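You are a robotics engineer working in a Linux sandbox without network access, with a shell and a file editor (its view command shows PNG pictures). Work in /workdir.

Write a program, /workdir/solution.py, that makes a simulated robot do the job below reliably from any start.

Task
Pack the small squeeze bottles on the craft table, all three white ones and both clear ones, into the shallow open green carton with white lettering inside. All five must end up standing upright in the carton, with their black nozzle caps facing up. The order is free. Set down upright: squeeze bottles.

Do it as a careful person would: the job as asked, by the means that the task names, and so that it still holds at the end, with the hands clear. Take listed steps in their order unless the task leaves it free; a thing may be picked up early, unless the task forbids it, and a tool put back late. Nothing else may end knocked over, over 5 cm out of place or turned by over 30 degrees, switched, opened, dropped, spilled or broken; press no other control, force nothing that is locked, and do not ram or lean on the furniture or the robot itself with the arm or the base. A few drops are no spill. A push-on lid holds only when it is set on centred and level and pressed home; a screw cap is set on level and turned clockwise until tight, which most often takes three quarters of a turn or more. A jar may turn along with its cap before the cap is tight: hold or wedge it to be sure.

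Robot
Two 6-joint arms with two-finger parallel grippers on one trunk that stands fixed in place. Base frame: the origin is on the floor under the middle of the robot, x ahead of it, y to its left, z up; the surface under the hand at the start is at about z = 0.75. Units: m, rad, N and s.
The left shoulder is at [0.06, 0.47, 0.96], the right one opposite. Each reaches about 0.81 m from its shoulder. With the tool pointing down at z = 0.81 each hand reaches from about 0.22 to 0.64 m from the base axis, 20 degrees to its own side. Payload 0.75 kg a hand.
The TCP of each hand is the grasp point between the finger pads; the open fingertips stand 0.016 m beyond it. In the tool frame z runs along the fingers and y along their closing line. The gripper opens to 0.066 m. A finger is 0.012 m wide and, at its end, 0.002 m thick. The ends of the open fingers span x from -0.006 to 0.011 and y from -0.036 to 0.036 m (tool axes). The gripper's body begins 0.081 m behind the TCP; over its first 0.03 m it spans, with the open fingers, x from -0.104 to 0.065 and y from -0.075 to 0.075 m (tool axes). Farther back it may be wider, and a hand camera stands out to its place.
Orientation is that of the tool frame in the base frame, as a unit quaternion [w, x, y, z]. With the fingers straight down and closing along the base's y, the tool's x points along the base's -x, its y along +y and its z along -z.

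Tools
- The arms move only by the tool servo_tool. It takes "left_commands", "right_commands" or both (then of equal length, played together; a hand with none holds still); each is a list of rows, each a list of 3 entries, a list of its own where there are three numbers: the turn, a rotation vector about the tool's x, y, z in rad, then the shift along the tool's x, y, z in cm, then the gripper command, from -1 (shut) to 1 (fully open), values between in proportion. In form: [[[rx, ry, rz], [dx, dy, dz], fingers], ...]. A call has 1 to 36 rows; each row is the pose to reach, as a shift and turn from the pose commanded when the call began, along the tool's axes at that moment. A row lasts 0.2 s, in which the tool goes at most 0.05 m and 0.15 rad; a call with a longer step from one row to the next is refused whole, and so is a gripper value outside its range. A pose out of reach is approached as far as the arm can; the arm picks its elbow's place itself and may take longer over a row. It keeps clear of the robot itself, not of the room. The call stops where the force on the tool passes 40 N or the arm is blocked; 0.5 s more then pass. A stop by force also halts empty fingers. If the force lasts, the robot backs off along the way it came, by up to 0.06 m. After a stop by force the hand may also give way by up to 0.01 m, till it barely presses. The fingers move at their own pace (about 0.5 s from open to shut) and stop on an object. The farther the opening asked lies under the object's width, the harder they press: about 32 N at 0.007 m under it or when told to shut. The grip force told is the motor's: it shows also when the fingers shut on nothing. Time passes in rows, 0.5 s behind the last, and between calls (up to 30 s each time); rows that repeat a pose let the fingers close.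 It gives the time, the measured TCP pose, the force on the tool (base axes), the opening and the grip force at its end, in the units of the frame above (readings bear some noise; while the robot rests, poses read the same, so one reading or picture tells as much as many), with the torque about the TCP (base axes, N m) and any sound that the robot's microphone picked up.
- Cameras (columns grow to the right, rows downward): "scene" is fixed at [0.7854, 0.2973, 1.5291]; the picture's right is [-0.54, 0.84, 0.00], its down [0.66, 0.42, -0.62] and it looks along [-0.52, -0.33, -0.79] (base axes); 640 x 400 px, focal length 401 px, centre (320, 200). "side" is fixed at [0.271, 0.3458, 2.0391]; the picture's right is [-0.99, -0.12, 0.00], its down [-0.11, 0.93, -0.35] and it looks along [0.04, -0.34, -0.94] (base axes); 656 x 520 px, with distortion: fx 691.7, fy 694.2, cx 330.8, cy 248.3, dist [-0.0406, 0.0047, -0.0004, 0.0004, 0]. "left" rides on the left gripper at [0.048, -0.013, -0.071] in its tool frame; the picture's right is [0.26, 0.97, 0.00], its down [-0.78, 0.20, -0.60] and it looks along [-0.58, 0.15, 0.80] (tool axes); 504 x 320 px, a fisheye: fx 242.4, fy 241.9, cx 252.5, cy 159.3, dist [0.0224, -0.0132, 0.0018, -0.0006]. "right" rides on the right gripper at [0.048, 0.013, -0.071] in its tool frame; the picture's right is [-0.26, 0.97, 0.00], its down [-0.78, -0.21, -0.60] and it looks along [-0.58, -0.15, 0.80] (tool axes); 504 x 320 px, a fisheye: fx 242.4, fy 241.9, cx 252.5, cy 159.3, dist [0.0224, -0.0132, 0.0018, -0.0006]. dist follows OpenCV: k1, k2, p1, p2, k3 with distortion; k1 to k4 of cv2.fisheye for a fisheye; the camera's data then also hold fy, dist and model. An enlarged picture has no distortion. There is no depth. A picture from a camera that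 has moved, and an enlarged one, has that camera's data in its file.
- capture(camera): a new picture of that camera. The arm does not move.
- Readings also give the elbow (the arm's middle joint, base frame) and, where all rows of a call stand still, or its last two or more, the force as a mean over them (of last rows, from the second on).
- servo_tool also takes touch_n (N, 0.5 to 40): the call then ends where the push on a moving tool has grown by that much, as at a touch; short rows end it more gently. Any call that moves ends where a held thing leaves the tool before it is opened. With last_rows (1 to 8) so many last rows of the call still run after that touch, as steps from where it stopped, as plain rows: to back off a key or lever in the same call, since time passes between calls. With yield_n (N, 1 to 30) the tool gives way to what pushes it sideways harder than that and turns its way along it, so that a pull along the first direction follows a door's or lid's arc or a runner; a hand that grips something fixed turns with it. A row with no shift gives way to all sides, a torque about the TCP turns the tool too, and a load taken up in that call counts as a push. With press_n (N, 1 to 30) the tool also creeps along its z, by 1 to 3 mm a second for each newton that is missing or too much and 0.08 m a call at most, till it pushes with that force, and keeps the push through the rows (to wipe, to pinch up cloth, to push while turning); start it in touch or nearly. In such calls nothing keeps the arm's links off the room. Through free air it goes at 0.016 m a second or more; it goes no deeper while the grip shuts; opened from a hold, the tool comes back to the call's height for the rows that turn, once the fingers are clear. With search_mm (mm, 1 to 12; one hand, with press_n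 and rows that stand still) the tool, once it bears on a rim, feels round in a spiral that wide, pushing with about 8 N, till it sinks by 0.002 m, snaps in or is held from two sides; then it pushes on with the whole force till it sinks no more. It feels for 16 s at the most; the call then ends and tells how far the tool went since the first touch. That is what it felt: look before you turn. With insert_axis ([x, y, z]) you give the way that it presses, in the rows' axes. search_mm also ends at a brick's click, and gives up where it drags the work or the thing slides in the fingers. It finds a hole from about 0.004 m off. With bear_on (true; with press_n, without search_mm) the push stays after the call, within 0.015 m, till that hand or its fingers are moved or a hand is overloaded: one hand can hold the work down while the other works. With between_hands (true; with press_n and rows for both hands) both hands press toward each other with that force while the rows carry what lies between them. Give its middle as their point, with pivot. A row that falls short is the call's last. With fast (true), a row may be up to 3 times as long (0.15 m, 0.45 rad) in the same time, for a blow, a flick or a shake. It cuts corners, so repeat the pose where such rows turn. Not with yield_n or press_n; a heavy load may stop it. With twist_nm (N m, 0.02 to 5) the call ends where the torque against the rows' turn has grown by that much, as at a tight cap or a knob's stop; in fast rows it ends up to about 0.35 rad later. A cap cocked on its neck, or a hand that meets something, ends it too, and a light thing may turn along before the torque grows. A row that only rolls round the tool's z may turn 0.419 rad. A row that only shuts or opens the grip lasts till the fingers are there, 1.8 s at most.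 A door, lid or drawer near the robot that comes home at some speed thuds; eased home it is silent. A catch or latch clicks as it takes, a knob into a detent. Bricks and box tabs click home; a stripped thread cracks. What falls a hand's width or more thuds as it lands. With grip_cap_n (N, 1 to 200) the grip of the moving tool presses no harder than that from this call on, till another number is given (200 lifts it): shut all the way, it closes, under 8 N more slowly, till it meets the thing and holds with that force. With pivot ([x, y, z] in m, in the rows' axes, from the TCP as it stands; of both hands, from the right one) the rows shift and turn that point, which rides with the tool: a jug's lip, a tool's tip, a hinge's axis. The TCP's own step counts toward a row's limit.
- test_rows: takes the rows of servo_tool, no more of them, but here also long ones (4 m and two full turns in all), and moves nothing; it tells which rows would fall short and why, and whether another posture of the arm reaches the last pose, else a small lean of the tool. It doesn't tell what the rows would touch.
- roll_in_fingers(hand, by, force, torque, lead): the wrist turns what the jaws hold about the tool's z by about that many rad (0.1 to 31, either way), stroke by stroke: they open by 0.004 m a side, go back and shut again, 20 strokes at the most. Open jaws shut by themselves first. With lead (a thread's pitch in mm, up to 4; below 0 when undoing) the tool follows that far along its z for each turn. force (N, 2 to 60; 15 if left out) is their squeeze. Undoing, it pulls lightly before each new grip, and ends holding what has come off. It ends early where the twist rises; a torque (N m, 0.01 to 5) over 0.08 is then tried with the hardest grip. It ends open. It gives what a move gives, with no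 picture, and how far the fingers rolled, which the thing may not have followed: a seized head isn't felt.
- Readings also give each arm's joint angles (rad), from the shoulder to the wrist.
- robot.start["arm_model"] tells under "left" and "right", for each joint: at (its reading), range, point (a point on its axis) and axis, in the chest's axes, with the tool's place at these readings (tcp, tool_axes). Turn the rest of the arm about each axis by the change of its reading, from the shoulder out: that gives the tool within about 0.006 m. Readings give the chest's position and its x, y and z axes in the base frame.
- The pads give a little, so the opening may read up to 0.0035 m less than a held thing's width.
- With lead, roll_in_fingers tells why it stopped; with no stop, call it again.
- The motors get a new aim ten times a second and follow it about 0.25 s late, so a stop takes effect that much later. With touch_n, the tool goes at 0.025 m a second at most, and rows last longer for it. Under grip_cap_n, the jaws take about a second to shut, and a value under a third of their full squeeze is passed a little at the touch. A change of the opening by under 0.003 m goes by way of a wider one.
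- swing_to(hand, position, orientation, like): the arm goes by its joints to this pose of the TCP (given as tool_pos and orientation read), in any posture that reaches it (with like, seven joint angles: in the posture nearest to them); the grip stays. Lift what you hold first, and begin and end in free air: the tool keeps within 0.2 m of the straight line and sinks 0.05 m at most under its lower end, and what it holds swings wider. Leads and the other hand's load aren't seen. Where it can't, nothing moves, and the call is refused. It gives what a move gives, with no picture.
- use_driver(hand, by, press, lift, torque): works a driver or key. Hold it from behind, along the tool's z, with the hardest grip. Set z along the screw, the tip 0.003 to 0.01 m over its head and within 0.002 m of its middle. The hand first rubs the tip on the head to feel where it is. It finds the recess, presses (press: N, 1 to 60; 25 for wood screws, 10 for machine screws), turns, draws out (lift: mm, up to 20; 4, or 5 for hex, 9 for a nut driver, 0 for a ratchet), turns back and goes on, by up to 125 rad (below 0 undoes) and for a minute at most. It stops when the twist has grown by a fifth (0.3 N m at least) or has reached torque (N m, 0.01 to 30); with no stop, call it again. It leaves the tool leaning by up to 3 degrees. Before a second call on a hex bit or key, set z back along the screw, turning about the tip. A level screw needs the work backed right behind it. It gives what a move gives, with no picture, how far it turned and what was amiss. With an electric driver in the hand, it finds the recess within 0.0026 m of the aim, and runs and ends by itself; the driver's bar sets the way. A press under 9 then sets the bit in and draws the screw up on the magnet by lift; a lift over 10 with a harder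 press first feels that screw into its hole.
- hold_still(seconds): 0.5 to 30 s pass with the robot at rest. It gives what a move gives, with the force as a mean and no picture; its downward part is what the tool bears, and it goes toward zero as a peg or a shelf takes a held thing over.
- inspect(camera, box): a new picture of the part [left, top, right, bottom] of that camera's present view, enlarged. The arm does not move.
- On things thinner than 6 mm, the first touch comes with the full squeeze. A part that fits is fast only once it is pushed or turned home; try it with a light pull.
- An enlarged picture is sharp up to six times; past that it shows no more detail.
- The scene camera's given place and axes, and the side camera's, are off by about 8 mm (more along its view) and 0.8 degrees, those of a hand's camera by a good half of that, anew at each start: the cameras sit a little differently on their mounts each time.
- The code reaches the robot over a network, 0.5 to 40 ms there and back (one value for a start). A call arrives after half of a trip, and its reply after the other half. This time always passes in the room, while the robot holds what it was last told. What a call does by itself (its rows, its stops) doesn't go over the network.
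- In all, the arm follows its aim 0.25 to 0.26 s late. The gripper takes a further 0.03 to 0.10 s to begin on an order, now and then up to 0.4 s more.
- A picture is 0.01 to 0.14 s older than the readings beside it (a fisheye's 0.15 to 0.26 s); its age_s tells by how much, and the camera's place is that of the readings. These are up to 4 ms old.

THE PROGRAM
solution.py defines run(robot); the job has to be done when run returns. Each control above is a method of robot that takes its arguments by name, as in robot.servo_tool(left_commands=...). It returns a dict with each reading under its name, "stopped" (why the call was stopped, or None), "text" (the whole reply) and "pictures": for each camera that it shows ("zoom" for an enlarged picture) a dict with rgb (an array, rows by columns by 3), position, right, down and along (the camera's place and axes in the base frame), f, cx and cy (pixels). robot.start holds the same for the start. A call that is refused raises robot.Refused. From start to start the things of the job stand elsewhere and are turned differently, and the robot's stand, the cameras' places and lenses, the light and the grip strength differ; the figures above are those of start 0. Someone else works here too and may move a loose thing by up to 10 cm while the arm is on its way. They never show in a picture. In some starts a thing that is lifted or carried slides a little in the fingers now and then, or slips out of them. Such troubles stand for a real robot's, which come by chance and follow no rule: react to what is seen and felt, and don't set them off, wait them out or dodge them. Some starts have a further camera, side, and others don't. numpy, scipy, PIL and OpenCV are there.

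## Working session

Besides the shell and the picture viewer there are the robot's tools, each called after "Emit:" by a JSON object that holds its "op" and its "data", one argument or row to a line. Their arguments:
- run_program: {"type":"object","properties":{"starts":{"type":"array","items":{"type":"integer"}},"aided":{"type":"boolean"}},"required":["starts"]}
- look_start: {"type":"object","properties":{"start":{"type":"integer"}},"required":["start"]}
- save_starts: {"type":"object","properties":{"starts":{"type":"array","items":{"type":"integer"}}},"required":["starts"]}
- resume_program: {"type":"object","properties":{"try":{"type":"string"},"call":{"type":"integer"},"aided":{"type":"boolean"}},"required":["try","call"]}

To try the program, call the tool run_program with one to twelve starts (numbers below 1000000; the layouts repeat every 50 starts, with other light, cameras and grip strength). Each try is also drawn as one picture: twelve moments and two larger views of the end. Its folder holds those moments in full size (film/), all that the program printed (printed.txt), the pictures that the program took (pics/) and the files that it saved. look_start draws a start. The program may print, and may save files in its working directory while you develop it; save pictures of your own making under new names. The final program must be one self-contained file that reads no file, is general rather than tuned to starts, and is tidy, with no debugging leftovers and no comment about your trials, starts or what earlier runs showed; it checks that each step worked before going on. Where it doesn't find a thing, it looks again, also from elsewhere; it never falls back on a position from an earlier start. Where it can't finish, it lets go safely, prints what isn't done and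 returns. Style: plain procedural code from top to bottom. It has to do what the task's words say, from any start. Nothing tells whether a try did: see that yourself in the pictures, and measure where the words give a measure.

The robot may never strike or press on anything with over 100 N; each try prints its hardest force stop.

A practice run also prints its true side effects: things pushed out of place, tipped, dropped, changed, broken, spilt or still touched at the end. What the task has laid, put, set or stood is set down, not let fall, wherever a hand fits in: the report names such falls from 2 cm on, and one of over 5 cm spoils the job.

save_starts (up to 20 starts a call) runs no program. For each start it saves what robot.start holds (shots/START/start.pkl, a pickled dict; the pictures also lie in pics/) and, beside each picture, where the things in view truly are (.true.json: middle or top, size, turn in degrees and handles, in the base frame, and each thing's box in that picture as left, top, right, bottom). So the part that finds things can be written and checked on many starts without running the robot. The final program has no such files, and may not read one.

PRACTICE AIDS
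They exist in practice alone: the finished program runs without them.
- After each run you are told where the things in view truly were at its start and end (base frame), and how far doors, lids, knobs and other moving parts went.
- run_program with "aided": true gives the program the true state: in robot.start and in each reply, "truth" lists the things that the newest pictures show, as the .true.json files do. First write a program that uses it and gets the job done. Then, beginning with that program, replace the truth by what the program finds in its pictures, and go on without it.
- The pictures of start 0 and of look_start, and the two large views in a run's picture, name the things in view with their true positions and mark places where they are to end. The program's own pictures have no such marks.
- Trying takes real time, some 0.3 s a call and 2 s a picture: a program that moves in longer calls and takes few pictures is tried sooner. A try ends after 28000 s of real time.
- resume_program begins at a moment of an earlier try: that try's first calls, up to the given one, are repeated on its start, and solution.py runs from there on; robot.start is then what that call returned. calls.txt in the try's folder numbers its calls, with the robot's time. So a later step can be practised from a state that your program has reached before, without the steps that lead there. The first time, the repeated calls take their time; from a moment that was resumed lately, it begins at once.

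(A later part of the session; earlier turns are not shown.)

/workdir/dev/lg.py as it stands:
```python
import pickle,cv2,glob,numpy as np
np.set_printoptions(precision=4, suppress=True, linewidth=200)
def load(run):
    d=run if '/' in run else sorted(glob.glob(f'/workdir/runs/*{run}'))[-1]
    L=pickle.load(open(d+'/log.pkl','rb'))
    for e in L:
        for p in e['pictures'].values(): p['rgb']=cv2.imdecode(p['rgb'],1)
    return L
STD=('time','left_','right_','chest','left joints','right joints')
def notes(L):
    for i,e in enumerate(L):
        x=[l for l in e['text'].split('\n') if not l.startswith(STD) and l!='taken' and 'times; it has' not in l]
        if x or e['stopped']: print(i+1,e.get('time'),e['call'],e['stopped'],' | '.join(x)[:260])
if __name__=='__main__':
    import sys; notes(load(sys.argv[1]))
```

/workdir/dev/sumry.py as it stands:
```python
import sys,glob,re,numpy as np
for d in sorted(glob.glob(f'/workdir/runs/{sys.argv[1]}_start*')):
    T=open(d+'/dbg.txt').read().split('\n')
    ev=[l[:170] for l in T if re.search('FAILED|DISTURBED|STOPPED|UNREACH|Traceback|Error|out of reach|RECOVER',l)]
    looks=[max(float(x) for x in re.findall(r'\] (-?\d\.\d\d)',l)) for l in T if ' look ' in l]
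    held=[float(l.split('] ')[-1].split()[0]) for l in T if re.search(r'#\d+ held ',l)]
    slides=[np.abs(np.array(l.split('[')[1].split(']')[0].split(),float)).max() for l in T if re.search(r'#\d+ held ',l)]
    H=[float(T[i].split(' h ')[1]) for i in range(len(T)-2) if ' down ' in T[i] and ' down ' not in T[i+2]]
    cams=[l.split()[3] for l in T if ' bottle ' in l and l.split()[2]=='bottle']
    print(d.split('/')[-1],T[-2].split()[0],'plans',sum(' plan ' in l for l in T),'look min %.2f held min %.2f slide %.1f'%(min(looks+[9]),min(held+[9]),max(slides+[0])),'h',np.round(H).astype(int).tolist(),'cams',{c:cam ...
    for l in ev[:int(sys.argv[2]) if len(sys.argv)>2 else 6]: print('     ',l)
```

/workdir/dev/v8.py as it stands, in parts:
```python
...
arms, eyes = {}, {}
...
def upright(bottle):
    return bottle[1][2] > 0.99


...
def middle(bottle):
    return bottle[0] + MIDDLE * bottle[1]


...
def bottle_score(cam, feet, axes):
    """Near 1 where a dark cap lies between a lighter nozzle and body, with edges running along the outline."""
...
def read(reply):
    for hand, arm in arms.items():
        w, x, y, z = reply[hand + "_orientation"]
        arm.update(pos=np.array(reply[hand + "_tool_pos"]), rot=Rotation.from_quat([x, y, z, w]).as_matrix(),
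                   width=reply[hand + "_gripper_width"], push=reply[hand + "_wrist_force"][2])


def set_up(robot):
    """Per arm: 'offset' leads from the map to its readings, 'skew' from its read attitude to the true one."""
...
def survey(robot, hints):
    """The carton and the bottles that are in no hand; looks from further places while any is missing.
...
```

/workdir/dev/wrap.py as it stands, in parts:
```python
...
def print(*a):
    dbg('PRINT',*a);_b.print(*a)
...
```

```bash
cd /workdir && sleep 45; cat o0.txt | cut -c1-150 | grep -v "bottle scene \[.*\]  0\.[78]" ; cat > t55.py <<'E'
import sys,pickle,types,time,re;sys.path.insert(0,'dev')
import numpy as np
from lg import load
V=types.ModuleType('v');exec(open(sys.argv[1]).read(),V.__dict__)
V.dbg=lambda *a:None
np.set_printoptions(precision=3,suppress=True,linewidth=220)
V.align_arms=lambda *a:None
V.lookouts=lambda r:iter(())
V.zoomed_score=lambda r,cam,b:V.bottle_score(cam,b[0][None],b[1][None])[0]
for run in sys.argv[2:]:
    L=load(run)
    S=[i for i in range(1,len(L)-1) if L[i]['call']=='capture' and 'scene' in L[i]['pictures'] and L[i+1]['call']=='capture' and 'side' in L[i+1]['pictures']]
    for i in S:
        T=[t for t in (L[i].get('truth') or []) if 'squeeze' in t['name']]
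        if all(t['centre'][2]>0.79 and abs(t['centre'][2]-0.794)<0.002 or abs(t['centre'][2]-0.818)<0.002 for t in T if 'centre' in t) and len(T)==5 and all('centre' in t for t in T): continue
        class R:
            start=L[0]
            def capture(camera): return L[i+(camera=='side')]
        V.set_up(R);V.arms['left']['failures']=[np.zeros(6)]
        c,B=V.survey(R,[])
        print(run,i,'n',len(B),'packed',sum(map(V.packed,B)),[np.r_[V.middle(b)-0.006*b[1],b[1]] for b in B if not V.upright(b)],'TRUE',[np.round(t.get('centre',t.get('top')),3) for t in T if 'centre' not in t or min(abs(t['centre'][2]-0.794),abs(t['centre'][2]-0.818))>0.002],flush=True)
E
(python t55.py dev/v8.py 023_start601 023_start604 023_start607 > o1.txt 2>&1 &); timeout 500 python t55.py dev/v8.py 023_start611 023_start614 023_start618; cat o1.txt
```

```text
023_start611 103 n 5 packed 1 [array([ 0.372, -0.196,  0.766, -0.57 , -0.822, -0.012])] TRUE [array([ 0.364, -0.197,  0.767])]
023_start614 103 n 5 packed 1 [array([ 0.305,  0.001,  0.766, -0.117,  0.993, -0.013])] TRUE [array([0.31 , 0.008, 0.767])]
023_start614 154 n 5 packed 1 [array([ 0.379,  0.305,  0.767, -0.044, -0.999, -0.006])] TRUE [array([0.381, 0.313, 0.767])]
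023_start614 166 n 5 packed 1 [array([ 0.379,  0.305,  0.767, -0.047, -0.999, -0.007])] TRUE [array([0.381, 0.313, 0.767])]
023_start614 333 n 5 packed 3 [array([ 0.269,  0.383,  0.767,  0.999, -0.046, -0.009])] TRUE [array([0.27 , 0.39 , 0.767])]
023_start614 356 n 5 packed 3 [array([ 0.269,  0.383,  0.767,  0.999, -0.045, -0.009])] TRUE [array([0.27 , 0.39 , 0.767])]
023_start614 402 n 4 packed 3 [] TRUE [array([0.174, 0.685, 1.062])]
023_start614 433 n 5 packed 3 [array([ 0.274,  0.128,  0.767, -0.046, -0.999,  0.003])] TRUE [array([0.277, 0.136, 0.767])]
023_start618 104 n 5 packed 1 [array([ 0.543,  0.223,  0.768,  0.768, -0.64 ,  0.028])] TRUE [array([0.55 , 0.241, 0.767])]
023_start618 126 n 5 packed 1 [array([ 0.542,  0.223,  0.769,  0.77 , -0.637,  0.019])] TRUE [array([0.55 , 0.241, 0.767])]
023_start618 137 n 5 packed 1 [array([ 0.543,  0.222,  0.768,  0.767, -0.642,  0.009])] TRUE [array([0.55 , 0.241, 0.767])]
023_start618 183 n 5 packed 1 [array([ 0.276,  0.247,  0.768, -0.743, -0.669,  0.018])] TRUE [array([0.289, 0.262, 0.767])]
023_start618 190 n 5 packed 1 [array([ 0.276,  0.247,  0.768, -0.741, -0.672,  0.013])] TRUE [array([0.289, 0.262, 0.767])]
023_start618 230 n 5 packed 1 [array([ 0.424, -0.103,  0.765,  0.125, -0.992, -0.017])] TRUE [array([ 0.436, -0.078,  0.767])]
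023_start618 392 n 5 packed 3 [array([ 0.333, -0.307,  0.769,  0.992, -0.123,  0.014])] TRUE [array([ 0.35 , -0.27 ,  0.767])]
023_start618 440 n 5 packed 3 [array([ 0.325,  0.01 ,  0.768,  0.015,  0.999, -0.033])] TRUE [array([0.339, 0.033, 0.767])]
023_start601 45 n 5 packed 0 [array([ 0.419,  0.218,  0.767, -0.051,  0.999, -0.006])] TRUE [array([0.441, 0.225, 0.767])]
023_start601 57 n 5 packed 0 [array([ 0.419,  0.218,  0.766, -0.044,  0.999,  0.007])] TRUE [array([0.441, 0.225, 0.767])]
023_start601 188 n 5 packed 1 [array([ 0.344,  0.14 ,  0.768,  0.961, -0.277, -0.003])] TRUE [array([0.365, 0.147, 0.767])]
023_start601 217 n 5 packed 1 [array([ 0.337,  0.129,  0.767,  0.991, -0.134, -0.009])] TRUE [array([0.36 , 0.137, 0.767])]
023_start601 387 n 5 packed 3 [array([ 0.403,  0.021,  0.767,  0.236,  0.972, -0.003])] TRUE [array([0.426, 0.03 , 0.767])]
023_start601 415 n 5 packed 3 [array([ 0.404,  0.051,  0.767,  0.138,  0.99 , -0.002])] TRUE [array([0.427, 0.06 , 0.767])]
023_start604 105 n 5 packed 1 [array([ 0.41 ,  0.141,  0.768,  0.857,  0.515, -0.019])] TRUE [array([0.423, 0.139, 0.767])]
023_start604 151 n 5 packed 1 [array([ 0.389,  0.012,  0.769,  0.035, -0.999,  0.023])] TRUE [array([0.405, 0.014, 0.767])]
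023_start604 163 n 5 packed 1 [array([ 0.389,  0.012,  0.769,  0.032, -0.999,  0.021])] TRUE [array([0.405, 0.014, 0.767])]
023_start604 247 n 5 packed 2 [] TRUE [array([0.591, 0.042, 0.961])]
023_start604 250 n 5 packed 2 [] TRUE [array([0.593, 0.044, 0.853])]
023_start604 378 n 4 packed 3 [] TRUE [array([0.509, 0.042, 0.853])]
023_start607 105 n 5 packed 1 [array([ 0.347,  0.278,  0.767,  0.167,  0.985, -0.035])] TRUE [array([0.352, 0.284, 0.767])]
023_start607 286 n 5 packed 3 [array([0.279, 0.353, 0.768, 0.165, 0.986, 0.009])] TRUE [array([0.284, 0.361, 0.767])]
```

```bash
cd /workdir && cat o0.txt | cut -c1-150 | head -60; pgrep -a python; tail -5 o1.txt
```

```text
[7, 83, 133, 181, 234, 283, 333, 379, 427, 473, 521, 573, 622, 674, 728, 773, 823, 868, 917, 962, 1012, 1057, 1073, 1121, 1172, 1220, 1271, 1319, 1369
    carton scene [0.455 0.081 0.094] 0.7850262522697449 side [0.47  0.083 0.082] 0.9154796600341797
    bottle scene [0.266 0.12  0.75 ]  0.8552323967149182 0.8552323967149182
    bottle scene [ 0.298 -0.118  0.75 ]  0.8545776179563529 0.8545776179563529
    bottle scene [0.376 0.341 0.75 ]  0.7663724861275559 0.7663724861275559
    bottle scene [0.538 0.286 0.75 ]  0.7138973972929132 0.7028008403994493
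    bottle scene [ 0.461 -0.051  0.75 ]  0.6651801671826922 0.6426549983037798
    bottle scene [0.821 0.201 0.75 ]  0.4884882632005098 0.48898288194747114
    bottle side [ 0.462 -0.051  0.75 ]  0.9020999401408603 0.9020999401408603
    bottle side [0.538 0.281 0.75 ]  0.9010018699699149 0.9010018699699149
7 n 5 packed 0 fallen 0 17.8s 200
    carton scene [0.456 0.08  0.089] 0.7292699217796326 side [0.47  0.083 0.085] 0.8965916037559509
    bottle scene [0.267 0.12  0.75 ]  0.8525058428376872 0.8525058428376872
    bottle scene [0.327 0.241 0.75 ]  0.823726640962151 0.823726640962151
    bottle scene [ 0.461 -0.051  0.75 ]  0.6599170067287607 0.6525371459377465
    bottle scene [0.532 0.052 0.774]  0.6030447326822053 0.6031728287669953
    bottle scene [0.524 0.119 0.774]  0.5939413565356029 0.595794972745084
    bottle scene [0.82  0.201 0.75 ]  0.4814858949048061 0.48271208470651583
    bottle side [0.524 0.117 0.774]  0.9502993629026945 0.9502993629026945
    bottle side [0.533 0.051 0.774]  0.9391913196337707 0.9391913196337707
    bottle side [ 0.461 -0.051  0.75 ]  0.9032516372764872 0.9032516372764872
283 n 5 packed 2 fallen 0 16.9s 202
    carton scene [0.457 0.079 0.089] 0.675119936466217 side [0.471 0.082 0.078] 0.8933720588684082
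    bottle scene [0.327 0.241 0.75 ]  0.8246864507607256 0.8246864507607256
    bottle scene [ 0.461 -0.051  0.75 ]  0.6671331078420595 0.6575505687020164
    bottle scene [0.459 0.11  0.774]  0.6643917841282463 0.6587700469739975
    bottle scene [0.532 0.051 0.774]  0.5928242936083663 0.5896953543580844
    bottle scene [0.526 0.113 0.774]  0.558632420757943 0.5603916797623827
    bottle scene [0.821 0.201 0.75 ]  0.49431461630847606 0.4929374315151242
    bottle side [0.527 0.113 0.774]  0.9458348139392515 0.9458348139392515
    bottle side [0.534 0.05  0.774]  0.9426737041360922 0.9426737041360922
    bottle side [ 0.462 -0.051  0.75 ]  0.9022495753702915 0.9022495753702915
    bottle side [0.46  0.108 0.774]  0.8860245714843511 0.8860245714843511
521 n 5 packed 3 fallen 0 16.8s 204
    carton scene [0.457 0.079 0.089] 0.7351143956184387 side [0.471 0.082 0.079] 0.894219696521759
    bottle scene [ 0.288 -0.     0.75 ]  0.8875805356815721 0.8875805356815721
    bottle scene [0.327 0.241 0.75 ]  0.8316880717636406 0.8316880717636406
    bottle scene [ 0.461 -0.051  0.75 ]  0.6697914176769301 0.6608260807615831
    bottle scene [0.524 0.121 0.774]  0.6150486194243341 0.6162682496282864
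    bottle scene [0.533 0.05  0.774]  0.5881863050521511 0.5959827277971043
    bottle scene [0.821 0.201 0.75 ]  0.4906014169901891 0.49399313215684826
    bottle side [0.525 0.119 0.774]  0.9443739600561789 0.9443739600561789
    bottle side [0.535 0.05  0.774]  0.941617830724505 0.941617830724505
    bottle side [ 0.461 -0.051  0.75 ]  0.9027023191062058 0.9027023191062058
773 n 5 packed 2 fallen 0 16.3s 206
    carton scene [0.457 0.079 0.087] 0.761353075504303 side [0.471 0.082 0.078] 0.903101921081543
    bottle scene [ 0.288 -0.     0.75 ]  0.8875489855232517 0.8875489855232517
    bottle scene [0.327 0.241 0.75 ]  0.8227833458467393 0.8227833458467393
    bottle scene [0.38  0.305 0.75 ]  0.7904081617523697 0.7904081617523697
    bottle scene [ 0.461 -0.051  0.75 ]  0.6631349414597146 0.655100527307246
    bottle scene [0.534 0.05  0.774]  0.6013963311290746 0.599910164201799
    bottle scene [0.821 0.201 0.75 ]  0.4920979830687704 0.49396737656049805
    bottle side [0.534 0.05  0.774]  0.9407117413099967 0.9407117413099967
    bottle side [ 0.461 -0.051  0.75 ]  0.9033657282672395 0.9033657282672395
1012 n 5 packed 1 fallen 0 16.7s 208
    carton scene [0.457 0.079 0.091] 0.6809255480766296 side [0.472 0.081 0.08 ] 0.884950578212738
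    bottle scene [0.327 0.241 0.75 ]  0.8272274351571028 0.8272274351571028
    bottle scene [ 0.46  -0.051  0.75 ]  0.6774958745949516 0.6553166458163426
    bottle scene [0.48  0.114 0.774]  0.6433855274447429 0.6329743040361491
    bottle scene [0.534 0.049 0.774]  0.619878359213312 0.5921196636173285
023_start604 247 n 5 packed 2 [] TRUE [array([0.591, 0.042, 0.961])]
023_start604 250 n 5 packed 2 [] TRUE [array([0.593, 0.044, 0.853])]
023_start604 378 n 4 packed 3 [] TRUE [array([0.509, 0.042, 0.853])]
023_start607 105 n 5 packed 1 [array([ 0.347,  0.278,  0.767,  0.167,  0.985, -0.035])] TRUE [array([0.352, 0.284, 0.767])]
023_start607 286 n 5 packed 3 [array([0.279, 0.353, 0.768, 0.165, 0.986, 0.009])] TRUE [array([0.284, 0.361, 0.767])]
```

```bash
cd /workdir && cat dev/v8.py dev/wrap.py > solution.py
```

```text
(no output)
```

Emit:
{"op": "run_program", "data": {
  "starts": [33,31,30,83],
  "aided": true
}}

```text
start 33: the program ran to its end; ended at 402 s after 289 calls; force stops 0; side effects: none; picture: runs/027_start33/film.png
truly, at the start (base frame, m): white squeeze bottle middle [0.473, -0.058, 0.794], turned 140.0 degrees; green paint carton middle [0.469, 0.073, 0.768], turned 5.0 degrees; clear squeeze bottle middle [0.555, 0.271, 0.794], turned 151.0 degrees; white squeeze bottle middle [0.308, -0.122, 0.794], turned -135.0 degrees; white squeeze bottle middle [0.394, 0.328, 0.794], turned -99.0 degrees; clear squeeze bottle middle [0.281, 0.113, 0.794], turned -86.0 degrees; nozzle cap middle [0.308, -0.122, 0.85], turned -135.0 degrees; nozzle cap middle [0.394, 0.328, 0.85], turned -99.0 degrees; nozzle cap middle [0.281, 0.113, 0.85], turned -86.0 degrees; nozzle cap middle [0.473, -0.058, 0.85], turned 140.0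 degrees; nozzle cap middle [0.555, 0.271, 0.85], turned 151.0 degrees; work card middle [0.53, 0.37, 0.75], turned -90.0 degrees; rubber stamp middle [0.64, 0.35, 0.786], turned -90.0 degrees
truly, at the end (base frame, m): white squeeze bottle middle [0.411, 0.039, 0.818], turned 155.0 degrees; green paint carton middle [0.47, 0.072, 0.768], turned 4.0 degrees; clear squeeze bottle middle [0.472, 0.103, 0.818], turned 144.0 degrees; white squeeze bottle middle [0.544, 0.044, 0.818], turned -113.0 degrees; white squeeze bottle middle [0.404, 0.1, 0.818], turned -61.0 degrees; clear squeeze bottle middle [0.538, 0.11, 0.818], turned -35.0 degrees; used round brush middle [0.259, -1.001, 0.841], turned -180.0 degrees; used filbert brush middle [0.262, -1.019, 0.836], turned 180.0 degrees; brown brush pot middle [0.28, -1.01, 0.802], turned 180.0 degrees; hair dryer plug middle [0.525, 0.6, 0.802], turned 0.0 degrees
truly, parts that move: dial turns from 0 (shut) to 355 (open) degrees: 0 at the start, 0 to 0 on the way, 0 at the end; dryer switch slides from 0 (shut) to 12 (open) mm: -0 at the start, -0 to -0 on the way, -0 at the end; dryer fan turns from 0 (shut) to 360 (open) degrees: -0.1 at the start, -0.1 to -0.1 on the way, -0.1 at the end
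All 5 bottles stand upright in the carton.

start 31: the program ran to its end; ended at 342 s after 245 calls; force stops 0; side effects: none; picture: runs/027_start31/film.png
truly, at the start (base frame, m): white squeeze bottle middle [0.297, -0.008, 0.794], turned -30.0 degrees; green paint carton middle [0.463, 0.046, 0.768], turned -119.0 degrees; clear squeeze bottle middle [0.51, 0.279, 0.794], turned 142.0 degrees; white squeeze bottle middle [0.292, -0.24, 0.794], turned 8.0 degrees; white squeeze bottle middle [0.315, 0.402, 0.794], turned -73.0 degrees; clear squeeze bottle middle [0.269, 0.078, 0.794], turned -93.0 degrees; nozzle cap middle [0.297, -0.008, 0.85], turned -30.0 degrees; nozzle cap middle [0.269, 0.078, 0.85], turned -93.0 degrees; nozzle cap middle [0.51, 0.279, 0.85], turned 142.0 degrees; nozzle cap middle [0.315, 0.402, 0.85], turned -73.0 degrees; nozzle cap middle [0.292, -0.24, 0.85], turned 8.0 degrees; spare palette middle [0.505, -0.215, 0.756], turned 180.0 degrees; work card middle [0.48, 0.37, 0.75], turned -90.0 degrees; rubber stamp middle [0.59, 0.35, 0.786], turned -90.0 degrees; blue ink pad middle [0.632, 0.245, 0.756], turned -90.0 degrees; dial middle [0.45, -0.37, 0.798], turned to 0.0 degrees (shut 0.0, open 355.0)
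truly, at the end (base frame, m): white squeeze bottle middle [0.406, 0.009, 0.818], turned -38.0 degrees; green paint carton middle [0.464, 0.046, 0.768], turned -119.0 degrees; clear squeeze bottle middle [0.44, 0.062, 0.818], turned 102.0 degrees; white squeeze bottle middle [0.474, -0.006, 0.818], turned -52.0 degrees; white squeeze bottle middle [0.507, 0.051, 0.818], turned -162.0 degrees; clear squeeze bottle middle [0.472, 0.121, 0.818], turned -118.0 degrees; hair dryer plug middle [0.475, 0.6, 0.802], turned 0.0 degrees; used round brush middle [0.209, -1.001, 0.841], turned -180.0 degrees; stoneware jar middle [0.455, -0.52, 0.802], turned 180.0 degrees; used filbert brush middle [0.212, -1.019, 0.836], turned 180.0 degrees; brown brush pot middle [0.23, -1.01, 0.802], turned 180.0 degrees
truly, parts that move: dial turns from 0 (shut) to 355 (open) degrees: 0 at the start, 0 to 0 on the way, 0 at the end; dryer switch slides from 0 (shut) to 12 (open) mm: -0 at the start, -0 to -0 on the way, -0 at the end; dryer fan turns from 0 (shut) to 360 (open) degrees: -0.1 at the start, -0.1 to -0.1 on the way, -0.1 at the end
All 5 bottles stand upright in the carton.

start 30: the program ran to its end; ended at 536 s after 370 calls; force stops 0; side effects: none; picture: runs/027_start30/film.png
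truly, at the start (base frame, m): white squeeze bottle middle [0.429, -0.22, 0.794], turned -32.0 degrees; green paint carton middle [0.39, 0.17, 0.768], turned -10.0 degrees; clear squeeze bottle middle [0.349, 0.336, 0.794], turned -119.0 degrees; white squeeze bottle middle [0.23, -0.082, 0.794], turned 121.0 degrees; white squeeze bottle middle [0.438, 0.374, 0.794], turned 96.0 degrees; clear squeeze bottle middle [0.355, -0.13, 0.794], turned -170.0 degrees; nozzle cap middle [0.438, 0.374, 0.85], turned 96.0 degrees; nozzle cap middle [0.349, 0.336, 0.85], turned -119.0 degrees; nozzle cap middle [0.355, -0.13, 0.85], turned -170.0 degrees; nozzle cap middle [0.23, -0.082, 0.85], turned 121.0 degrees; work card middle [0.53, 0.37, 0.75], turned -90.0 degrees; nozzle cap middle [0.429, -0.22, 0.85], turned -32.0 degrees; rubber stamp middle [0.64, 0.35, 0.786], turned -90.0 degrees; hair dryer cord middle [0.604, 0.49, 0.769]; hair dryer plug middle [0.525, 0.6, 0.802], turned 0.0 degrees; blue ink pad middle [0.682, 0.245, 0.756], turned -90.0 degrees
truly, at the end (base frame, m): white squeeze bottle middle [0.319, 0.156, 0.818], turned 48.0 degrees; green paint carton middle [0.392, 0.168, 0.768], turned -10.0 degrees; clear squeeze bottle middle [0.355, 0.217, 0.818], turned -164.0 degrees; white squeeze bottle middle [0.459, 0.123, 0.818], turned -164.0 degrees; white squeeze bottle middle [0.427, 0.197, 0.818], turned 87.0 degrees; clear squeeze bottle middle [0.486, 0.197, 0.818], turned 178.0 degrees; used round brush middle [0.259, -1.001, 0.841], turned -180.0 degrees; used filbert brush middle [0.262, -1.019, 0.836], turned 180.0 degrees; hair dryer plug middle [0.525, 0.6, 0.802], turned 0.0 degrees; brown brush pot middle [0.28, -1.01, 0.802],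 turned 180.0 degrees
truly, parts that move: dryer switch slides from 0 (shut) to 12 (open) mm: -0 at the start, -0 to -0 on the way, -0 at the end; dial turns from 0 (shut) to 355 (open) degrees: 0 at the start, 0 to 0 on the way, 0 at the end
All 5 bottles stand upright in the carton.

start 83: the program ran to its end; ended at 356 s after 268 calls; force stops 0; side effects: none; picture: runs/027_start83/film.png
truly, at the start (base frame, m): white squeeze bottle middle [0.473, -0.058, 0.794], turned 140.0 degrees; green paint carton middle [0.469, 0.073, 0.768], turned 5.0 degrees; clear squeeze bottle middle [0.555, 0.271, 0.794], turned 151.0 degrees; white squeeze bottle middle [0.308, -0.122, 0.794], turned -135.0 degrees; white squeeze bottle middle [0.394, 0.328, 0.794], turned -99.0 degrees; clear squeeze bottle middle [0.281, 0.113, 0.794], turned -86.0 degrees; nozzle cap middle [0.308, -0.122, 0.85], turned -135.0 degrees; nozzle cap middle [0.473, -0.058, 0.85], turned 140.0 degrees; nozzle cap middle [0.281, 0.113, 0.85], turned -86.0 degrees; nozzle cap middle [0.394, 0.328, 0.85], turned -99.0 degrees; nozzle cap middle [0.555, 0.271, 0.85], turned 151.0 degrees; spare palette middle [0.555, -0.215, 0.756], turned 180.0 degrees; work card middle [0.53, 0.37, 0.75], turned -90.0 degrees; dial middle [0.5, -0.37, 0.798], turned to 0.0 degrees (shut 0.0, open 355.0); kitchen timer middle [0.5, -0.37, 0.767], turned -90.0 degrees; rubber stamp middle [0.64, 0.35, 0.786], turned -90.0 degrees
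truly, at the end (base frame, m): white squeeze bottle middle [0.402, 0.038, 0.818], turned 146.0 degrees; green paint carton middle [0.47, 0.072, 0.768], turned 4.0 degrees; clear squeeze bottle middle [0.471, 0.103, 0.818], turned 147.0 degrees; white squeeze bottle middle [0.526, 0.039, 0.818], turned -127.0 degrees; white squeeze bottle middle [0.406, 0.098, 0.818], turned -80.0 degrees; clear squeeze bottle middle [0.544, 0.104, 0.818], turned -42.0 degrees; used round brush middle [0.259, -1.001, 0.841], turned -180.0 degrees; used filbert brush middle [0.262, -1.019, 0.836], turned 180.0 degrees; brown brush pot middle [0.28, -1.01, 0.802], turned 180.0 degrees; hair dryer plug middle [0.525, 0.6, 0.802], turned 0.0 degrees
truly, parts that move: dial turns from 0 (shut) to 355 (open) degrees: 0 at the start, 0 to 0 on the way, 0 at the end; dryer switch slides from 0 (shut) to 12 (open) mm: -0 at the start, -0 to -0 on the way, -0 at the end
All 5 bottles stand upright in the carton.
```

```bash
cd /workdir && python dev/sumry.py 027 12; grep -n " plan \| goal \| align \| held " runs/027_start30/dbg.txt | cut -c1-220
```

```text
027_start30 527.9 plans 6 look min 0.54 held min 0.35 slide 10.4 h [2, -4, 2, -11, 4, 7, 6] cams {'scene': 45}
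        72.0 #40 move left [ 0.2214 -0.0912  0.8035 -1.7876  0.      0.4887] err [4.8 7.5 0.6] F [-5.3, 16.8, 4.3] w 0.0601 ["left hand out of reach, approached as far as the a
        72.7 #41 move left [ 0.2246 -0.0863  0.8012 -1.7876  0.      0.4887] err [1.1 2.1 2.8] F [-6.6, 16.0, 4.2] w 0.0601 ["left hand out of reach, approached as far as the a
        73.4 #42 move left [ 0.2246 -0.0863  0.8012 -1.7876  0.      0.4887] err [1.1 1.8 2.9] F [-6.3, 15.7, 4.6] w 0.0601 ["left hand out of reach, approached as far as the a
       243.9 #180 PICK FAILED
       280.1 #201 STOPPED stopped in row 3 (left hand): the force on the tool changed by as much as was asked; the commanded pose now lies on the row's line, as far along as th
       282.3 #204 STOPPED stopped in row 1 (left hand): the force on the tool changed by as much as was asked; the commanded pose now lies on the row's line, as far along as th
027_start31 330.9 plans 5 look min 0.82 held min 0.83 slide 2.6 h [2, 0, 1, 0, 0] cams {'scene': 30}
027_start33 392.8 plans 6 look min 0.83 held min 0.78 slide 1.7 h [0, 0, 0, 1, 2] cams {'scene': 35}
       265.8 #186 STOPPED stopped in row 12 (left hand): the held thing left the tool; the commanded pose is now the measured one
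       265.8 #186 PICK FAILED
027_start83 356.4 plans 6 look min 0.76 held min 0.76 slide 2.2 h [4, 5, 1, 1, 3] cams {'scene': 35}
       284.7 #216 STOPPED stopped in row 10 (right hand): the held thing left the tool; the commanded pose is now the measured one
       284.7 #216 PICK FAILED
15:  27.6 #14 align left [15.7 -4.2 -3.1] [-3.5  0.1  3.3] 0.671343 offset [15.7 -4.2 -3.1]
22:  43.0 #22 align right [ 0.9 -8.1 -3.3] [ 3.1  1.3 -2.1] 0.6705838 offset [ 0.9 -8.1 -3.3]
26:  50.8 #25 plan 9.39 left [ 0.2338 -0.0826  0.8084 -1.7876  0.      0.4887] [ 0.4562  0.1311  0.8325 -0.4473 -0.      0.4887]
43:  80.4 #48 held [-1.3  1.9  0.8] local [ 5.8 -0.   9.5] axis [ 0.7 -1.5] 0.9314 w 0.0338
46:  85.6 #52 held [-0.   0.   0.1] local [ 5.7 -0.   9.6] axis [0.4 0.5] 0.9022 w 0.0338
51:  91.3 #58 held [ 0.2  0.1 -0.2] local [ 5.9 -0.   9.4] axis [0.2 0.5] 0.8848 w 0.0338
52:  91.3 #58 align left [-9.1 -8.3  0.9] [ 0.4 -0.6  0.3] 0.21709944 offset [  6.6 -12.5  -2.2]
53:  91.3 #58 goal [0.4538 0.1322 0.774 ] local [-0.069  0.033]
75: 108.0 #72 plan 8.588 left [ 0.3604 -0.1282  0.8077 -1.1056  0.      0.7854] [ 0.4661  0.1945  0.8318 -1.3785  0.      0.7854]
91: 135.9 #94 held [-0.7  1.8  0. ] local [ 6.6 -0.   4. ] axis [ 1.1 -2.3] 0.9379 w 0.0329
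95: 142.3 #99 held [ 0.3 -0.1 -0.2] local [ 6.6 -0.1  4. ] axis [ 2.3 -1.9] 0.8751 w 0.0329
100: 148.2 #105 held [ 0. -0.  0.] local [ 6.6 -0.1  4.1] axis [ 0.3 -0.4] 0.8381 w 0.0329
101: 148.2 #105 align left [ 0.9  3.9 -2.5] [-1.3 -2.3 -0.7] 0.17661618 offset [ 7.5 -8.6 -4.7]
102: 148.2 #105 goal [0.4657 0.1966 0.774 ] local [-0.069 -0.033]
126: 167.9 #119 plan 3.774 left [ 0.439   0.3827  0.8083 -0.2261  0.      0.1745] [ 0.4234  0.2027  0.8324 -0.3742  0.      0.1745]
140: 190.8 #139 held [-1.8  1.9 -0. ] local [ 4.1 -0.1  8. ] axis [ 0.9 -0.8] 0.9324 w 0.0331
142: 194.0 #142 held [ 0.2 -0.1  0. ] local [ 4.1 -0.1  8.1] axis [ 0.8 -0.4] 0.8943 w 0.0331
147: 199.7 #148 held [-0.   0.1 -0.1] local [ 4.2 -0.1  7.9] axis [ 0.5 -0.3] 0.9035 w 0.0334
148: 199.7 #148 align left [0.1 0.5 3. ] [0.7 1.4 0.1] 0.24839771 offset [ 7.6 -8.1 -1.7]
149: 199.7 #148 goal [0.4207 0.2037 0.774 ] local [-0.023 -0.033]
171: 215.1 #162 plan 3.513 left [ 0.3497  0.3431  0.8079 -0.4128  0.     -0.    ] [ 0.3321  0.2163  0.832  -0.7505  0.     -0.    ]
194: 248.3 #186 aside 7.625 left (0.05, 0.06) [ 0.3174  0.3418  0.7667 -0.5798 -0.8147  0.0096] take [ 0.289   0.3019  0.7747 -2.1893  0.0028  0.2714] goal [ 0.3315  0.05    0.768  -0.0292 -0.9996  0.    ] put [-1.6     
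212: 288.6 #208 held [-10.4  -2.5   1. ] local [-10.    1.3   9.3] axis [-37.9 -43. ] 0.3474 w 0.0332
214: 295.9 #211 held [-7.6 -6.   3.8] local [-7.7 -0.8  9.6] axis [ -1.  -57.1] 0.4817 w 0.0332
219: 305.1 #217 held [-9.4 -5.8  4. ] local [-9.3 -0.8 10.5] axis [ -1.2 -57.1] 0.4955 w 0.0332
220: 305.1 #217 goal [0.3315 0.05   0.768 ] local [0.0417 0.132 ]
248: 329.9 #236 aside 7.204 right (0.05, 0.06) [ 0.3406  0.0466  0.7666  0.0115 -0.9998  0.0161] take [ 0.3413 -0.0144  0.7716 -1.5592  0.0029 -0.5948] goal [0.43 0.   0.75 0.   0.   1.  ] put [1.9515 0.     0.9599]
262: 365.6 #256 held [ 1.3  0.  -0.4] local [ 8.1 -0.5  8.8] axis [  1.5 -57.1] 0.8668 w 0.0344
265: 378.2 #260 held [ 0.  -0.1  0.2] local [ 7.9 -0.5  9.2] axis [-0.4  0.5] 0.7985 w 0.0344
270: 386.6 #266 held [-0.  -0.1  0.3] local [ 8.1 -0.5  9.3] axis [-0.8 -0.9] 0.8511 w 0.0344
271: 386.6 #266 goal [0.43 0.   0.75] local [-0.0628  0.1663]
293: 407.9 #280 plan 5.469 left [ 0.4406 -0.0069  0.8082 -0.6366  0.      0.6283] [0.3549 0.2136 0.8322 0.0651 0.     0.6283]
309: 441.1 #302 held [-0.5 -0.9  0.4] local [ 7.5 -0.3  4.1] axis [ 0.2 -0.8] 0.8977 w 0.0334
312: 445.9 #306 held [ 0.1 -0.1 -0.1] local [ 7.6 -0.3  4.1] axis [ 1.2 -1.3] 0.916 w 0.0334
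317: 451.6 #312 held [ 0.   0.1 -0. ] local [ 7.6 -0.3  4. ] axis [ 0.3 -0.2] 0.8681 w 0.0334
318: 451.6 #312 align left [-0.6 -4.6 -0.9] [ 0.4 -0.4  0.3] 0.07774734 offset [  6.9 -12.8  -2.6]
319: 451.6 #312 goal [0.3525 0.2134 0.774 ] local [ 0.046 -0.033]
339: 466.1 #325 plan 3.496 right [ 0.436  -0.2173  0.8077 -0.451   0.      0.7854] [0.3212 0.1532 0.8318 0.9132 0.     0.7854]
355: 498.3 #347 held [-0.5  1.2  0.7] local [7.7 0.  2. ] axis [0.2 2.1] 0.8876 w 0.033
357: 503.4 #350 held [ 0.1 -0.1 -0.1] local [ 7.7 -0.   2.1] axis [-0.1  0.5] 0.8935 w 0.033
362: 509.2 #356 held [ 0.2  0.  -0.2] local [ 7.9 -0.   2. ] axis [-0.3  0.1] 0.8935 w 0.033
363: 509.2 #356 align right [ 2.3  7.2 -4.6] [ 2.1  0.4 -0.4] 0.2988792 offset [ 3.3 -0.9 -8. ]
364: 509.2 #356 goal [0.3199 0.1515 0.774 ] local [0.069 0.033]
```

```bash
cd /workdir && sed -n 70,126p runs/027_start30/dbg.txt | cut -c1-200; cat > t56.py <<'E'
import sys;sys.path.insert(0,'dev')
import numpy as np
from lg import load
L=load(sys.argv[1]);a,b=int(sys.argv[2]),int(sys.argv[3])
for i in range(a,b):
    e=L[i]
    if e.get('truth') and e['pictures']:
        print(i,e['call'],list(e['pictures']),[(t['name'][:5],np.round(t.get('centre',t.get('top')),4).tolist()) for t in e['truth'] if 'clear squeeze' in t['name'] or 'carton' in t['name']])
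E
python t56.py 027_start30 90 122
```

```text
 108.0 #72 bottle scene [ 0.3594 -0.1263  0.75  ]  0.8868 0.8868
 108.0 #72 bottle scene [0.3469 0.3443 0.7499]  0.8651 0.8651
 108.0 #72 bottle scene [ 0.434  -0.2166  0.7499]  0.8435 0.8435
 108.0 #72 bottle scene [0.4363 0.3834 0.7499]  0.7886 0.7886
 108.0 #72 bottle scene [0.4594 0.1293 0.7739]  0.7714 0.7714
 108.0 #72 plan 8.588 left [ 0.3604 -0.1282  0.8077 -1.1056  0.      0.7854] [ 0.4661  0.1945  0.8318 -1.3785  0.      0.7854]
 113.4 #74 move left [0.2902 0.4699 1.06   0.     0.     0.    ] err [-3.4  0.4 -2.5] F [-10.1, 2.2, -6.6] w 0.0598 
 117.9 #75 move left [ 0.3134 -0.0339  0.985  -1.1056  0.      0.7854] err [-1.4  5.1 -9. ] F [-6.7, 14.0, -0.3] w 0.0598 
 118.8 #76 move left [ 0.3134 -0.0339  0.925  -1.1056  0.      0.7854] err [-0.2  0.5 -1.5] F [1.0, -2.8, 6.1] w 0.0598 
 118.8 #77 watch scene 0.2294 0.8839 0.8842 
 120.7 #79 look 0.05 tcp [ 0.313  -0.0332  0.9218] [-11.  -7.   1.][-2.   2.4 -0.1] 0.92 [ 70. -99.   4.][-2.7 -0.7 -0.1] 0.78 [-11.  -6.   2.][-2.   2.5 -0.1] 0.92 [-11.  -7.   2.][-2.   2.6 -0.1] 0.
 121.8 #80 move left [ 0.2942 -0.0287  0.925  -1.1056  0.      0.7854] err [  0.6   2.3 -23.8] F [7.7, -15.9, -3.7] w 0.0598 
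 123.7 #81 move left [ 0.3261 -0.0921  0.849  -1.1056  0.      0.7854] err [-4.   5.4 -9.4] F [-6.6, 14.3, 4.6] w 0.0598 
 124.4 #82 move left [ 0.3301 -0.0975  0.8634 -1.1056  0.      0.7854] err [ -4.8   4.4 -14.7] F [-6.3, 13.2, -0.5] w 0.0598 
 125.4 #84 look 0.016 tcp [ 0.3256 -0.0935  0.8492] [-4. -2.  2.][ 0.1  0.5 -0. ] 0.95 [-4. -2.  2.][ 0.1  0.7 -0. ] 0.95 [-4. -2.  2.][ 0.   0.6 -0. ] 0.95
 126.7 #85 move left [ 0.3391 -0.1228  0.8412 -1.1056  0.      0.7854] err [-2.2  5.3 -8.9] F [-8.4, 17.6, 3.0] w 0.0598 
 127.7 #87 look 0.01 tcp [ 0.3373 -0.1184  0.8319] [-1.  0.  1.][ 0.1 -0.1 -0. ] 0.86 [-1.  0.  1.][ 0.  -0.1 -0. ] 0.86 [-1.  0.  1.][ 0.1 -0.1 -0. ] 0.86
 129.1 #88 move left [ 0.347  -0.1453  0.812  -1.1056  0.      0.7854] err [-0.8  5.9 -9.2] F [-8.6, 21.5, 4.1] w 0.0598 
 130.1 #90 look 0.01 tcp [ 0.3464 -0.1398  0.8029] [-0.  0. -0.][-0.2 -0.1 -0. ] 0.93 [-0.  0. -0.][-0.2  0.  -0. ] 0.93 [-0.  0. -0.][-0.2 -0.1 -0. ] 0.93
 132.2 #91 move left [ 0.347  -0.1453  0.812  -1.1056 -0.      0.7854] err [-0.5  5.1 -9.2] F [-5.6, 17.3, 4.6] w 0.0329 
 134.9 #92 move left [ 0.347  -0.1453  0.995  -1.1056 -0.      0.7854] err [  0.6   2.  -43.5] F [-0.8, 1.4, -9.3] w 0.0329 
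 135.9 #94 held [-0.7  1.8  0. ] local [ 6.6 -0.   4. ] axis [ 1.1 -2.3] 0.9379 w 0.0329
 136.9 #95 move left [ 0.3465 -0.1472  1.015  -1.1056 -0.      0.7854] err [  1.9   1.6 -40.7] F [-0.8, 3.8, -9.9] w 0.0329 
 137.6 #96 move left [ 0.3451 -0.1469  1.015  -1.1056 -0.      0.7854] err [  2.4   0.8 -39.5] F [4.9, -10.5, -4.0] w 0.0329 
 141.3 #97 move left [ 0.4727  0.1821  0.985  -1.3785  0.0053  0.7597] err [ -0.   -0.1 -20.8] F [10.5, -5.0, -3.3] w 0.0329 
 142.3 #99 held [ 0.3 -0.1 -0.2] local [ 6.6 -0.1  4. ] axis [ 2.3 -1.9] 0.8751 w 0.0329
 143.2 #100 move left [ 0.4729  0.1823  0.9857 -1.3785  0.0067  0.7686] err [ -0.7  -0.7 -20.8] F [15.5, -6.7, -1.7] w 0.0329 
 143.2 #101 watch scene 0.1322 0.9029 0.9023 
 146.3 #102 move left [ 0.4728  0.1822  0.8593 -1.3785  0.0067  0.7686] err [-1.3  0.5 -2. ] F [1.4, -0.3, 5.1] w 0.0329 
 146.3 #103 watch scene 0.2535 0.7976 0.7972 
 148.2 #105 held [ 0. -0.  0.] local [ 6.6 -0.1  4.1] axis [ 0.3 -0.4] 0.8381 w 0.0329
 148.2 #105 align left [ 0.9  3.9 -2.5] [-1.3 -2.3 -0.7] 0.17661618 offset [ 7.5 -8.6 -4.7]
 148.2 #105 goal [0.4657 0.1966 0.774 ] local [-0.069 -0.033]
 149.1 #106 move left [ 0.4753  0.1852  0.8495 -1.3785  0.0076  0.7695] err [-5.   2.  -6.2] F [-15.9, 4.5, 2.8] w 0.0329 
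 150.0 #107 move left [ 0.4753  0.1852  0.8435 -1.3785  0.0076  0.7695] err [-5.2  2.1 -6.2] F [-12.1, 4.2, 3.4] w 0.0329 
 150.0 #107 down 6 h 10.49
 150.9 #108 move left [ 0.4753  0.1852  0.8375 -1.3785  0.0076  0.7695] err [-5.3  1.6 -5.4] F [-7.2, 3.7, 6.2] w 0.0329 
 150.9 #108 down 5.2 h 5.288
 151.8 #109 move left [ 0.4753  0.1852  0.8315 -1.3785  0.0076  0.7695] err [-4.6  1.4 -5.5] F [-8.3, 3.0, 5.4] w 0.0329 
 151.8 #109 down 6.1 h -0.8125
 152.7 #110 move left [ 0.4753  0.1852  0.8255 -1.3785  0.0076  0.7695] err [-3.8  0.6 -2.2] F [-10.1, 5.4, 8.7] w 0.0329 
 152.7 #110 down 2.7 h -3.512
 153.6 #111 move left [ 0.4753  0.1852  0.8195 -1.3785  0.0076  0.7695] err [-2.6 -0.6  3.6] F [-9.5, 5.2, 12.3] w 0.0329 
 153.6 #111 down 0.2 h -3.712
 154.5 #112 move left [ 0.4753  0.1852  0.8255 -1.3785  0.0076  0.7695] err [-2.3 -0.6 -2.4] F [-3.8, 1.3, 5.4] w 0.0329 
 156.0 #113 move left [ 0.4753  0.1852  0.8255 -1.3785  0.0076  0.7695] err [-2.6  0.6 -3.7] F [-3.2, 1.6, 4.1] w 0.0601 
 158.9 #114 move left [ 0.4562  0.2796  0.94   -1.3785  0.0076  0.7695] err [ -0.3  -0.1 -16.3] F [12.5, -3.1, -5.3] w 0.0601 
 160.1 #115 move left [ 0.4562  0.2796  1.     -1.3785  0.0076  0.7695] err [ -1.3   0.3 -20.2] F [0.0, -1.3, -8.6] w 0.0601 
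 165.2 #116 move left [0.2902 0.4699 1.06   0.     0.     0.    ] err [ 1.3 -1.2 -9.2] F [1.4, -1.1, -9.0] w 0.066 
 167.9 #117 move left [0.1746 0.6694 1.06   1.05   0.     0.    ] err [-1.7 -3.3 -3.4] F [-3.6, -9.3, -6.3] w 0.066 
 167.9 #119 carton scene [0.3927 0.1748 2.9811] 0.8386 side [0.3928 0.1748 2.9778] 0.8539
 167.9 #119 bottle scene [0.347  0.3442 0.7499]  0.8682 0.8682
 167.9 #119 bottle scene [ 0.4341 -0.2166  0.7499]  0.8452 0.8452
 167.9 #119 bottle scene [0.4362 0.3834 0.7499]  0.79 0.79
 167.9 #119 bottle scene [0.4603 0.1292 0.7739]  0.7718 0.7718
 167.9 #119 bottle scene [0.4865 0.2049 0.7739]  0.7691 0.7691
 167.9 #119 plan 3.774 left [ 0.439   0.3827  0.8083 -0.2261  0.      0.1745] [ 0.4234  0.2027  0.8324 -0.3742  0.      0.1745]
93 capture ['left'] [('green', [0.391, 0.169, 0.768]), ('clear', [0.349, 0.336, 0.794]), ('clear', [0.351, -0.135, 0.944])]
98 capture ['left'] [('green', [0.391, 0.169, 0.768]), ('clear', [0.349, 0.336, 0.794]), ('clear', [0.481, 0.191, 0.962])]
100 capture ['scene'] [('green', [0.391, 0.169, 0.768]), ('clear', [0.349, 0.336, 0.794]), ('clear', [0.481, 0.19, 0.963])]
102 capture ['scene'] [('green', [0.391, 0.169, 0.768]), ('clear', [0.349, 0.336, 0.794]), ('clear', [0.485, 0.195, 0.852])]
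104 capture ['left'] [('green', [0.391, 0.169, 0.768]), ('clear', [0.349, 0.336, 0.794]), ('clear', [0.484, 0.195, 0.852])]
117 capture ['scene'] [('green', [0.392, 0.169, 0.768]), ('clear', [0.349, 0.336, 0.794]), ('clear', [0.486, 0.197, 0.818])]
118 capture ['side'] [('green', [0.392, 0.169, 0.768]), ('clear', [0.349, 0.336, 0.794]), ('clear', [0.486, 0.197, 0.818])]
```

```bash
cd /workdir && cat > t57.py <<'E'
import sys,glob,re,pickle,os
import numpy as np
np.set_printoptions(precision=1,suppress=True,linewidth=200)
out=[]
for d in sorted(glob.glob('runs/0*_start*')):
    if int(d[5:8])<10 or not os.path.exists(d+'/log.pkl'): continue
    L=pickle.load(open(d+'/log.pkl','rb'))
    if not L[0].get('truth'): continue
    T=open(d+'/dbg.txt').read().split('\n')
    for k,l in enumerate(T):
        m=re.search(r'#(\d+) goal \[(.*?)\] local \[(.*?)\]',l)
        if not m: continue
        i=int(m[1]);g=np.array(m[2].split(),float);loc=np.array(m[3].split(),float)
        if g[2]<0.77: continue
        al=re.search(r'align (\w+) \[(.*?)\] \[(.*?)\] (\S+)',T[k-1])
        tr=L[i-1].get('truth')
        if not tr or not al: continue
        c=[t for t in tr if 'carton' in t['name']]
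        H=[t for t in tr if 'squeeze' in t['name'] and 'centre' in t and t['centre'][2]>0.83]
        if not c or not H: continue
        c=c[0];yaw=np.radians(c['turn'] if 'turn' in c else c['turn_deg'] if 'turn_deg' in c else c['yaw_deg'])
        nxt=[e for e in L[i:] if e['call']=='capture' and e.get('truth')]
        if not nxt: continue
        B=[np.array(t['centre']) for t in nxt[0]['truth'] if 'squeeze' in t['name'] and 'centre' in t]
        b=min(B,key=lambda b:np.linalg.norm(b[:2]-H[0]['centre'][:2]))
        dxy=b[:2]-c['centre'][:2];tl=np.array([dxy@[np.cos(yaw),np.sin(yaw)],dxy@[-np.sin(yaw),np.cos(yaw)]])
        e=min((tl-loc,tl+loc),key=np.linalg.norm)
        out.append((d[5:],i,al[1],float(al[4]),np.linalg.norm(e)*1000,b[2],np.array(al[2].split(),float)))
    del L
pickle.dump(out,open('p0.pkl','wb'))
E=np.array([o[4] for o in out]);print(len(E),np.percentile(E,[50,75,90,95,99,100]))
for o in sorted(out,key=lambda o:-o[4])[:25]: print(o)
E
python - <<'E'
import pickle
L=pickle.load(open('/workdir/runs/027_start30/log.pkl','rb'));print(L[0]['truth'][1])
E
python t57.py
```

```text
{'name': 'green paint carton', 'centre': [0.39, 0.17, 0.768], 'size': [0.218, 0.147, 0.036], 'yaw': -10.0, 'tilt': 0, 'foot_top_z': [0.75, 0.786]}Traceback (most recent call last):
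  File "/workdir/t57.py", line 21, in <module>
    c=c[0];yaw=np.radians(c['turn'] if 'turn' in c else c['turn_deg'] if 'turn_deg' in c else c['yaw_deg'])
                                                                                              ~^^^^^^^^^^^
KeyError: 'yaw_deg'
```

```bash
cd /workdir && sed -i "s/yaw=np.radians(c\['turn'\].*/yaw=np.radians(c['yaw'])/" t57.py && python t57.py
```

```text
237 [ 4.8  7.8 10.5 12.9 50.1 79.5]
('016_start510', 227, 'right', 0.20848243, np.float64(79.53298643673665), np.float64(0.818), array([  4.9, -14.1,   3.9]))
('012_start209', 358, 'right', 0.17147543, np.float64(75.02957103493742), np.float64(0.818), array([-8.6,  0.3, -2. ]))
('016_start510', 247, 'right', 0.1638962, np.float64(65.51826506822677), np.float64(0.818), array([-5.9,  0.5, -2.7]))
('027_start30', 105, 'left', 0.17661618, np.float64(22.593098835192038), np.float64(0.818), array([ 0.9,  3.9, -2.5]))
('012_start206', 161, 'left', 0.11006945, np.float64(20.740402343021323), np.float64(0.818), array([-3.1, -4.7,  0.2]))
('017_start556', 499, 'left', 0.13975321, np.float64(19.127026493547973), np.float64(0.818), array([-4.1, -1.7,  0.1]))
('012_start201', 372, 'right', 0.16148864, np.float64(19.011373426559242), np.float64(0.818), array([0.3, 2.2, 1.2]))
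('018_start500', 185, 'right', 0.19519205, np.float64(16.10266467274575), np.float64(0.818), array([3.5, 7.2, 0.6]))
('023_start604', 382, 'left', 0.34061894, np.float64(14.869029360605575), np.float64(0.818), array([ 9.7, -3.9,  3. ]))
('012_start206', 120, 'left', 0.14572524, np.float64(14.649967054996683), np.float64(0.818), array([ 2.4,  0.8, -2.4]))
('016_start516', 90, 'left', 0.18836112, np.float64(13.64290160299233), np.float64(0.818), array([ 0.2,  0.2, -4.2]))
('014_start504', 189, 'left', 0.3087876, np.float64(13.557160064016095), np.float64(0.818), array([ 5.4, -3. , -1. ]))
('010_start156', 238, 'left', 0.21235259, np.float64(12.749355342006442), np.float64(0.818), array([-1.5,  0.6, -2.4]))
('012_start211', 168, 'right', 0.1250624, np.float64(12.480388748588359), np.float64(0.818), array([2.6, 0.5, 0.6]))
('023_start611', 339, 'left', 0.44439995, np.float64(11.33665485128469), np.float64(0.818), array([13.1,  0.9, -4.1]))
('027_start83', 96, 'left', 0.20670108, np.float64(11.33409770985168), np.float64(0.818), array([ 0. ,  1.3, -0.6]))
('016_start500', 213, 'right', 0.22978745, np.float64(10.886599480124344), np.float64(0.818), array([ 4.4, -9.3, -1.3]))
('023_start618', 352, 'left', 0.3564165, np.float64(10.86485559720801), np.float64(0.818), array([ 3.8,  0.2, -1.4]))
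('010_start155', 101, 'right', 0.35821047, np.float64(10.838123539246716), np.float64(0.818), array([ 0.6, 11. ,  6.2]))
('014_start519', 178, 'left', 0.2816302, np.float64(10.793926924093613), np.float64(0.818), array([ 5. , -6.9,  0.9]))
('010_start152', 220, 'left', 0.26350275, np.float64(10.736987082775059), np.float64(0.818), array([-6.1, -1.4,  1.2]))
('012_start213', 230, 'left', 0.36317515, np.float64(10.583147002804814), np.float64(0.818), array([ 3. ,  3.4, -0.1]))
('017_start566', 311, 'left', 0.421306, np.float64(10.577351768682783), np.float64(0.818), array([ 1.4, -3.6,  0.4]))
('023_start611', 196, 'right', 0.11789316, np.float64(10.506573366767295), np.float64(0.818), array([-0.4,  0.1,  0.1]))
('016_start200', 207, 'right', 0.23401074, np.float64(10.501947480474145), np.float64(0.818), array([ 5.3, -4.2, -0.9]))
```

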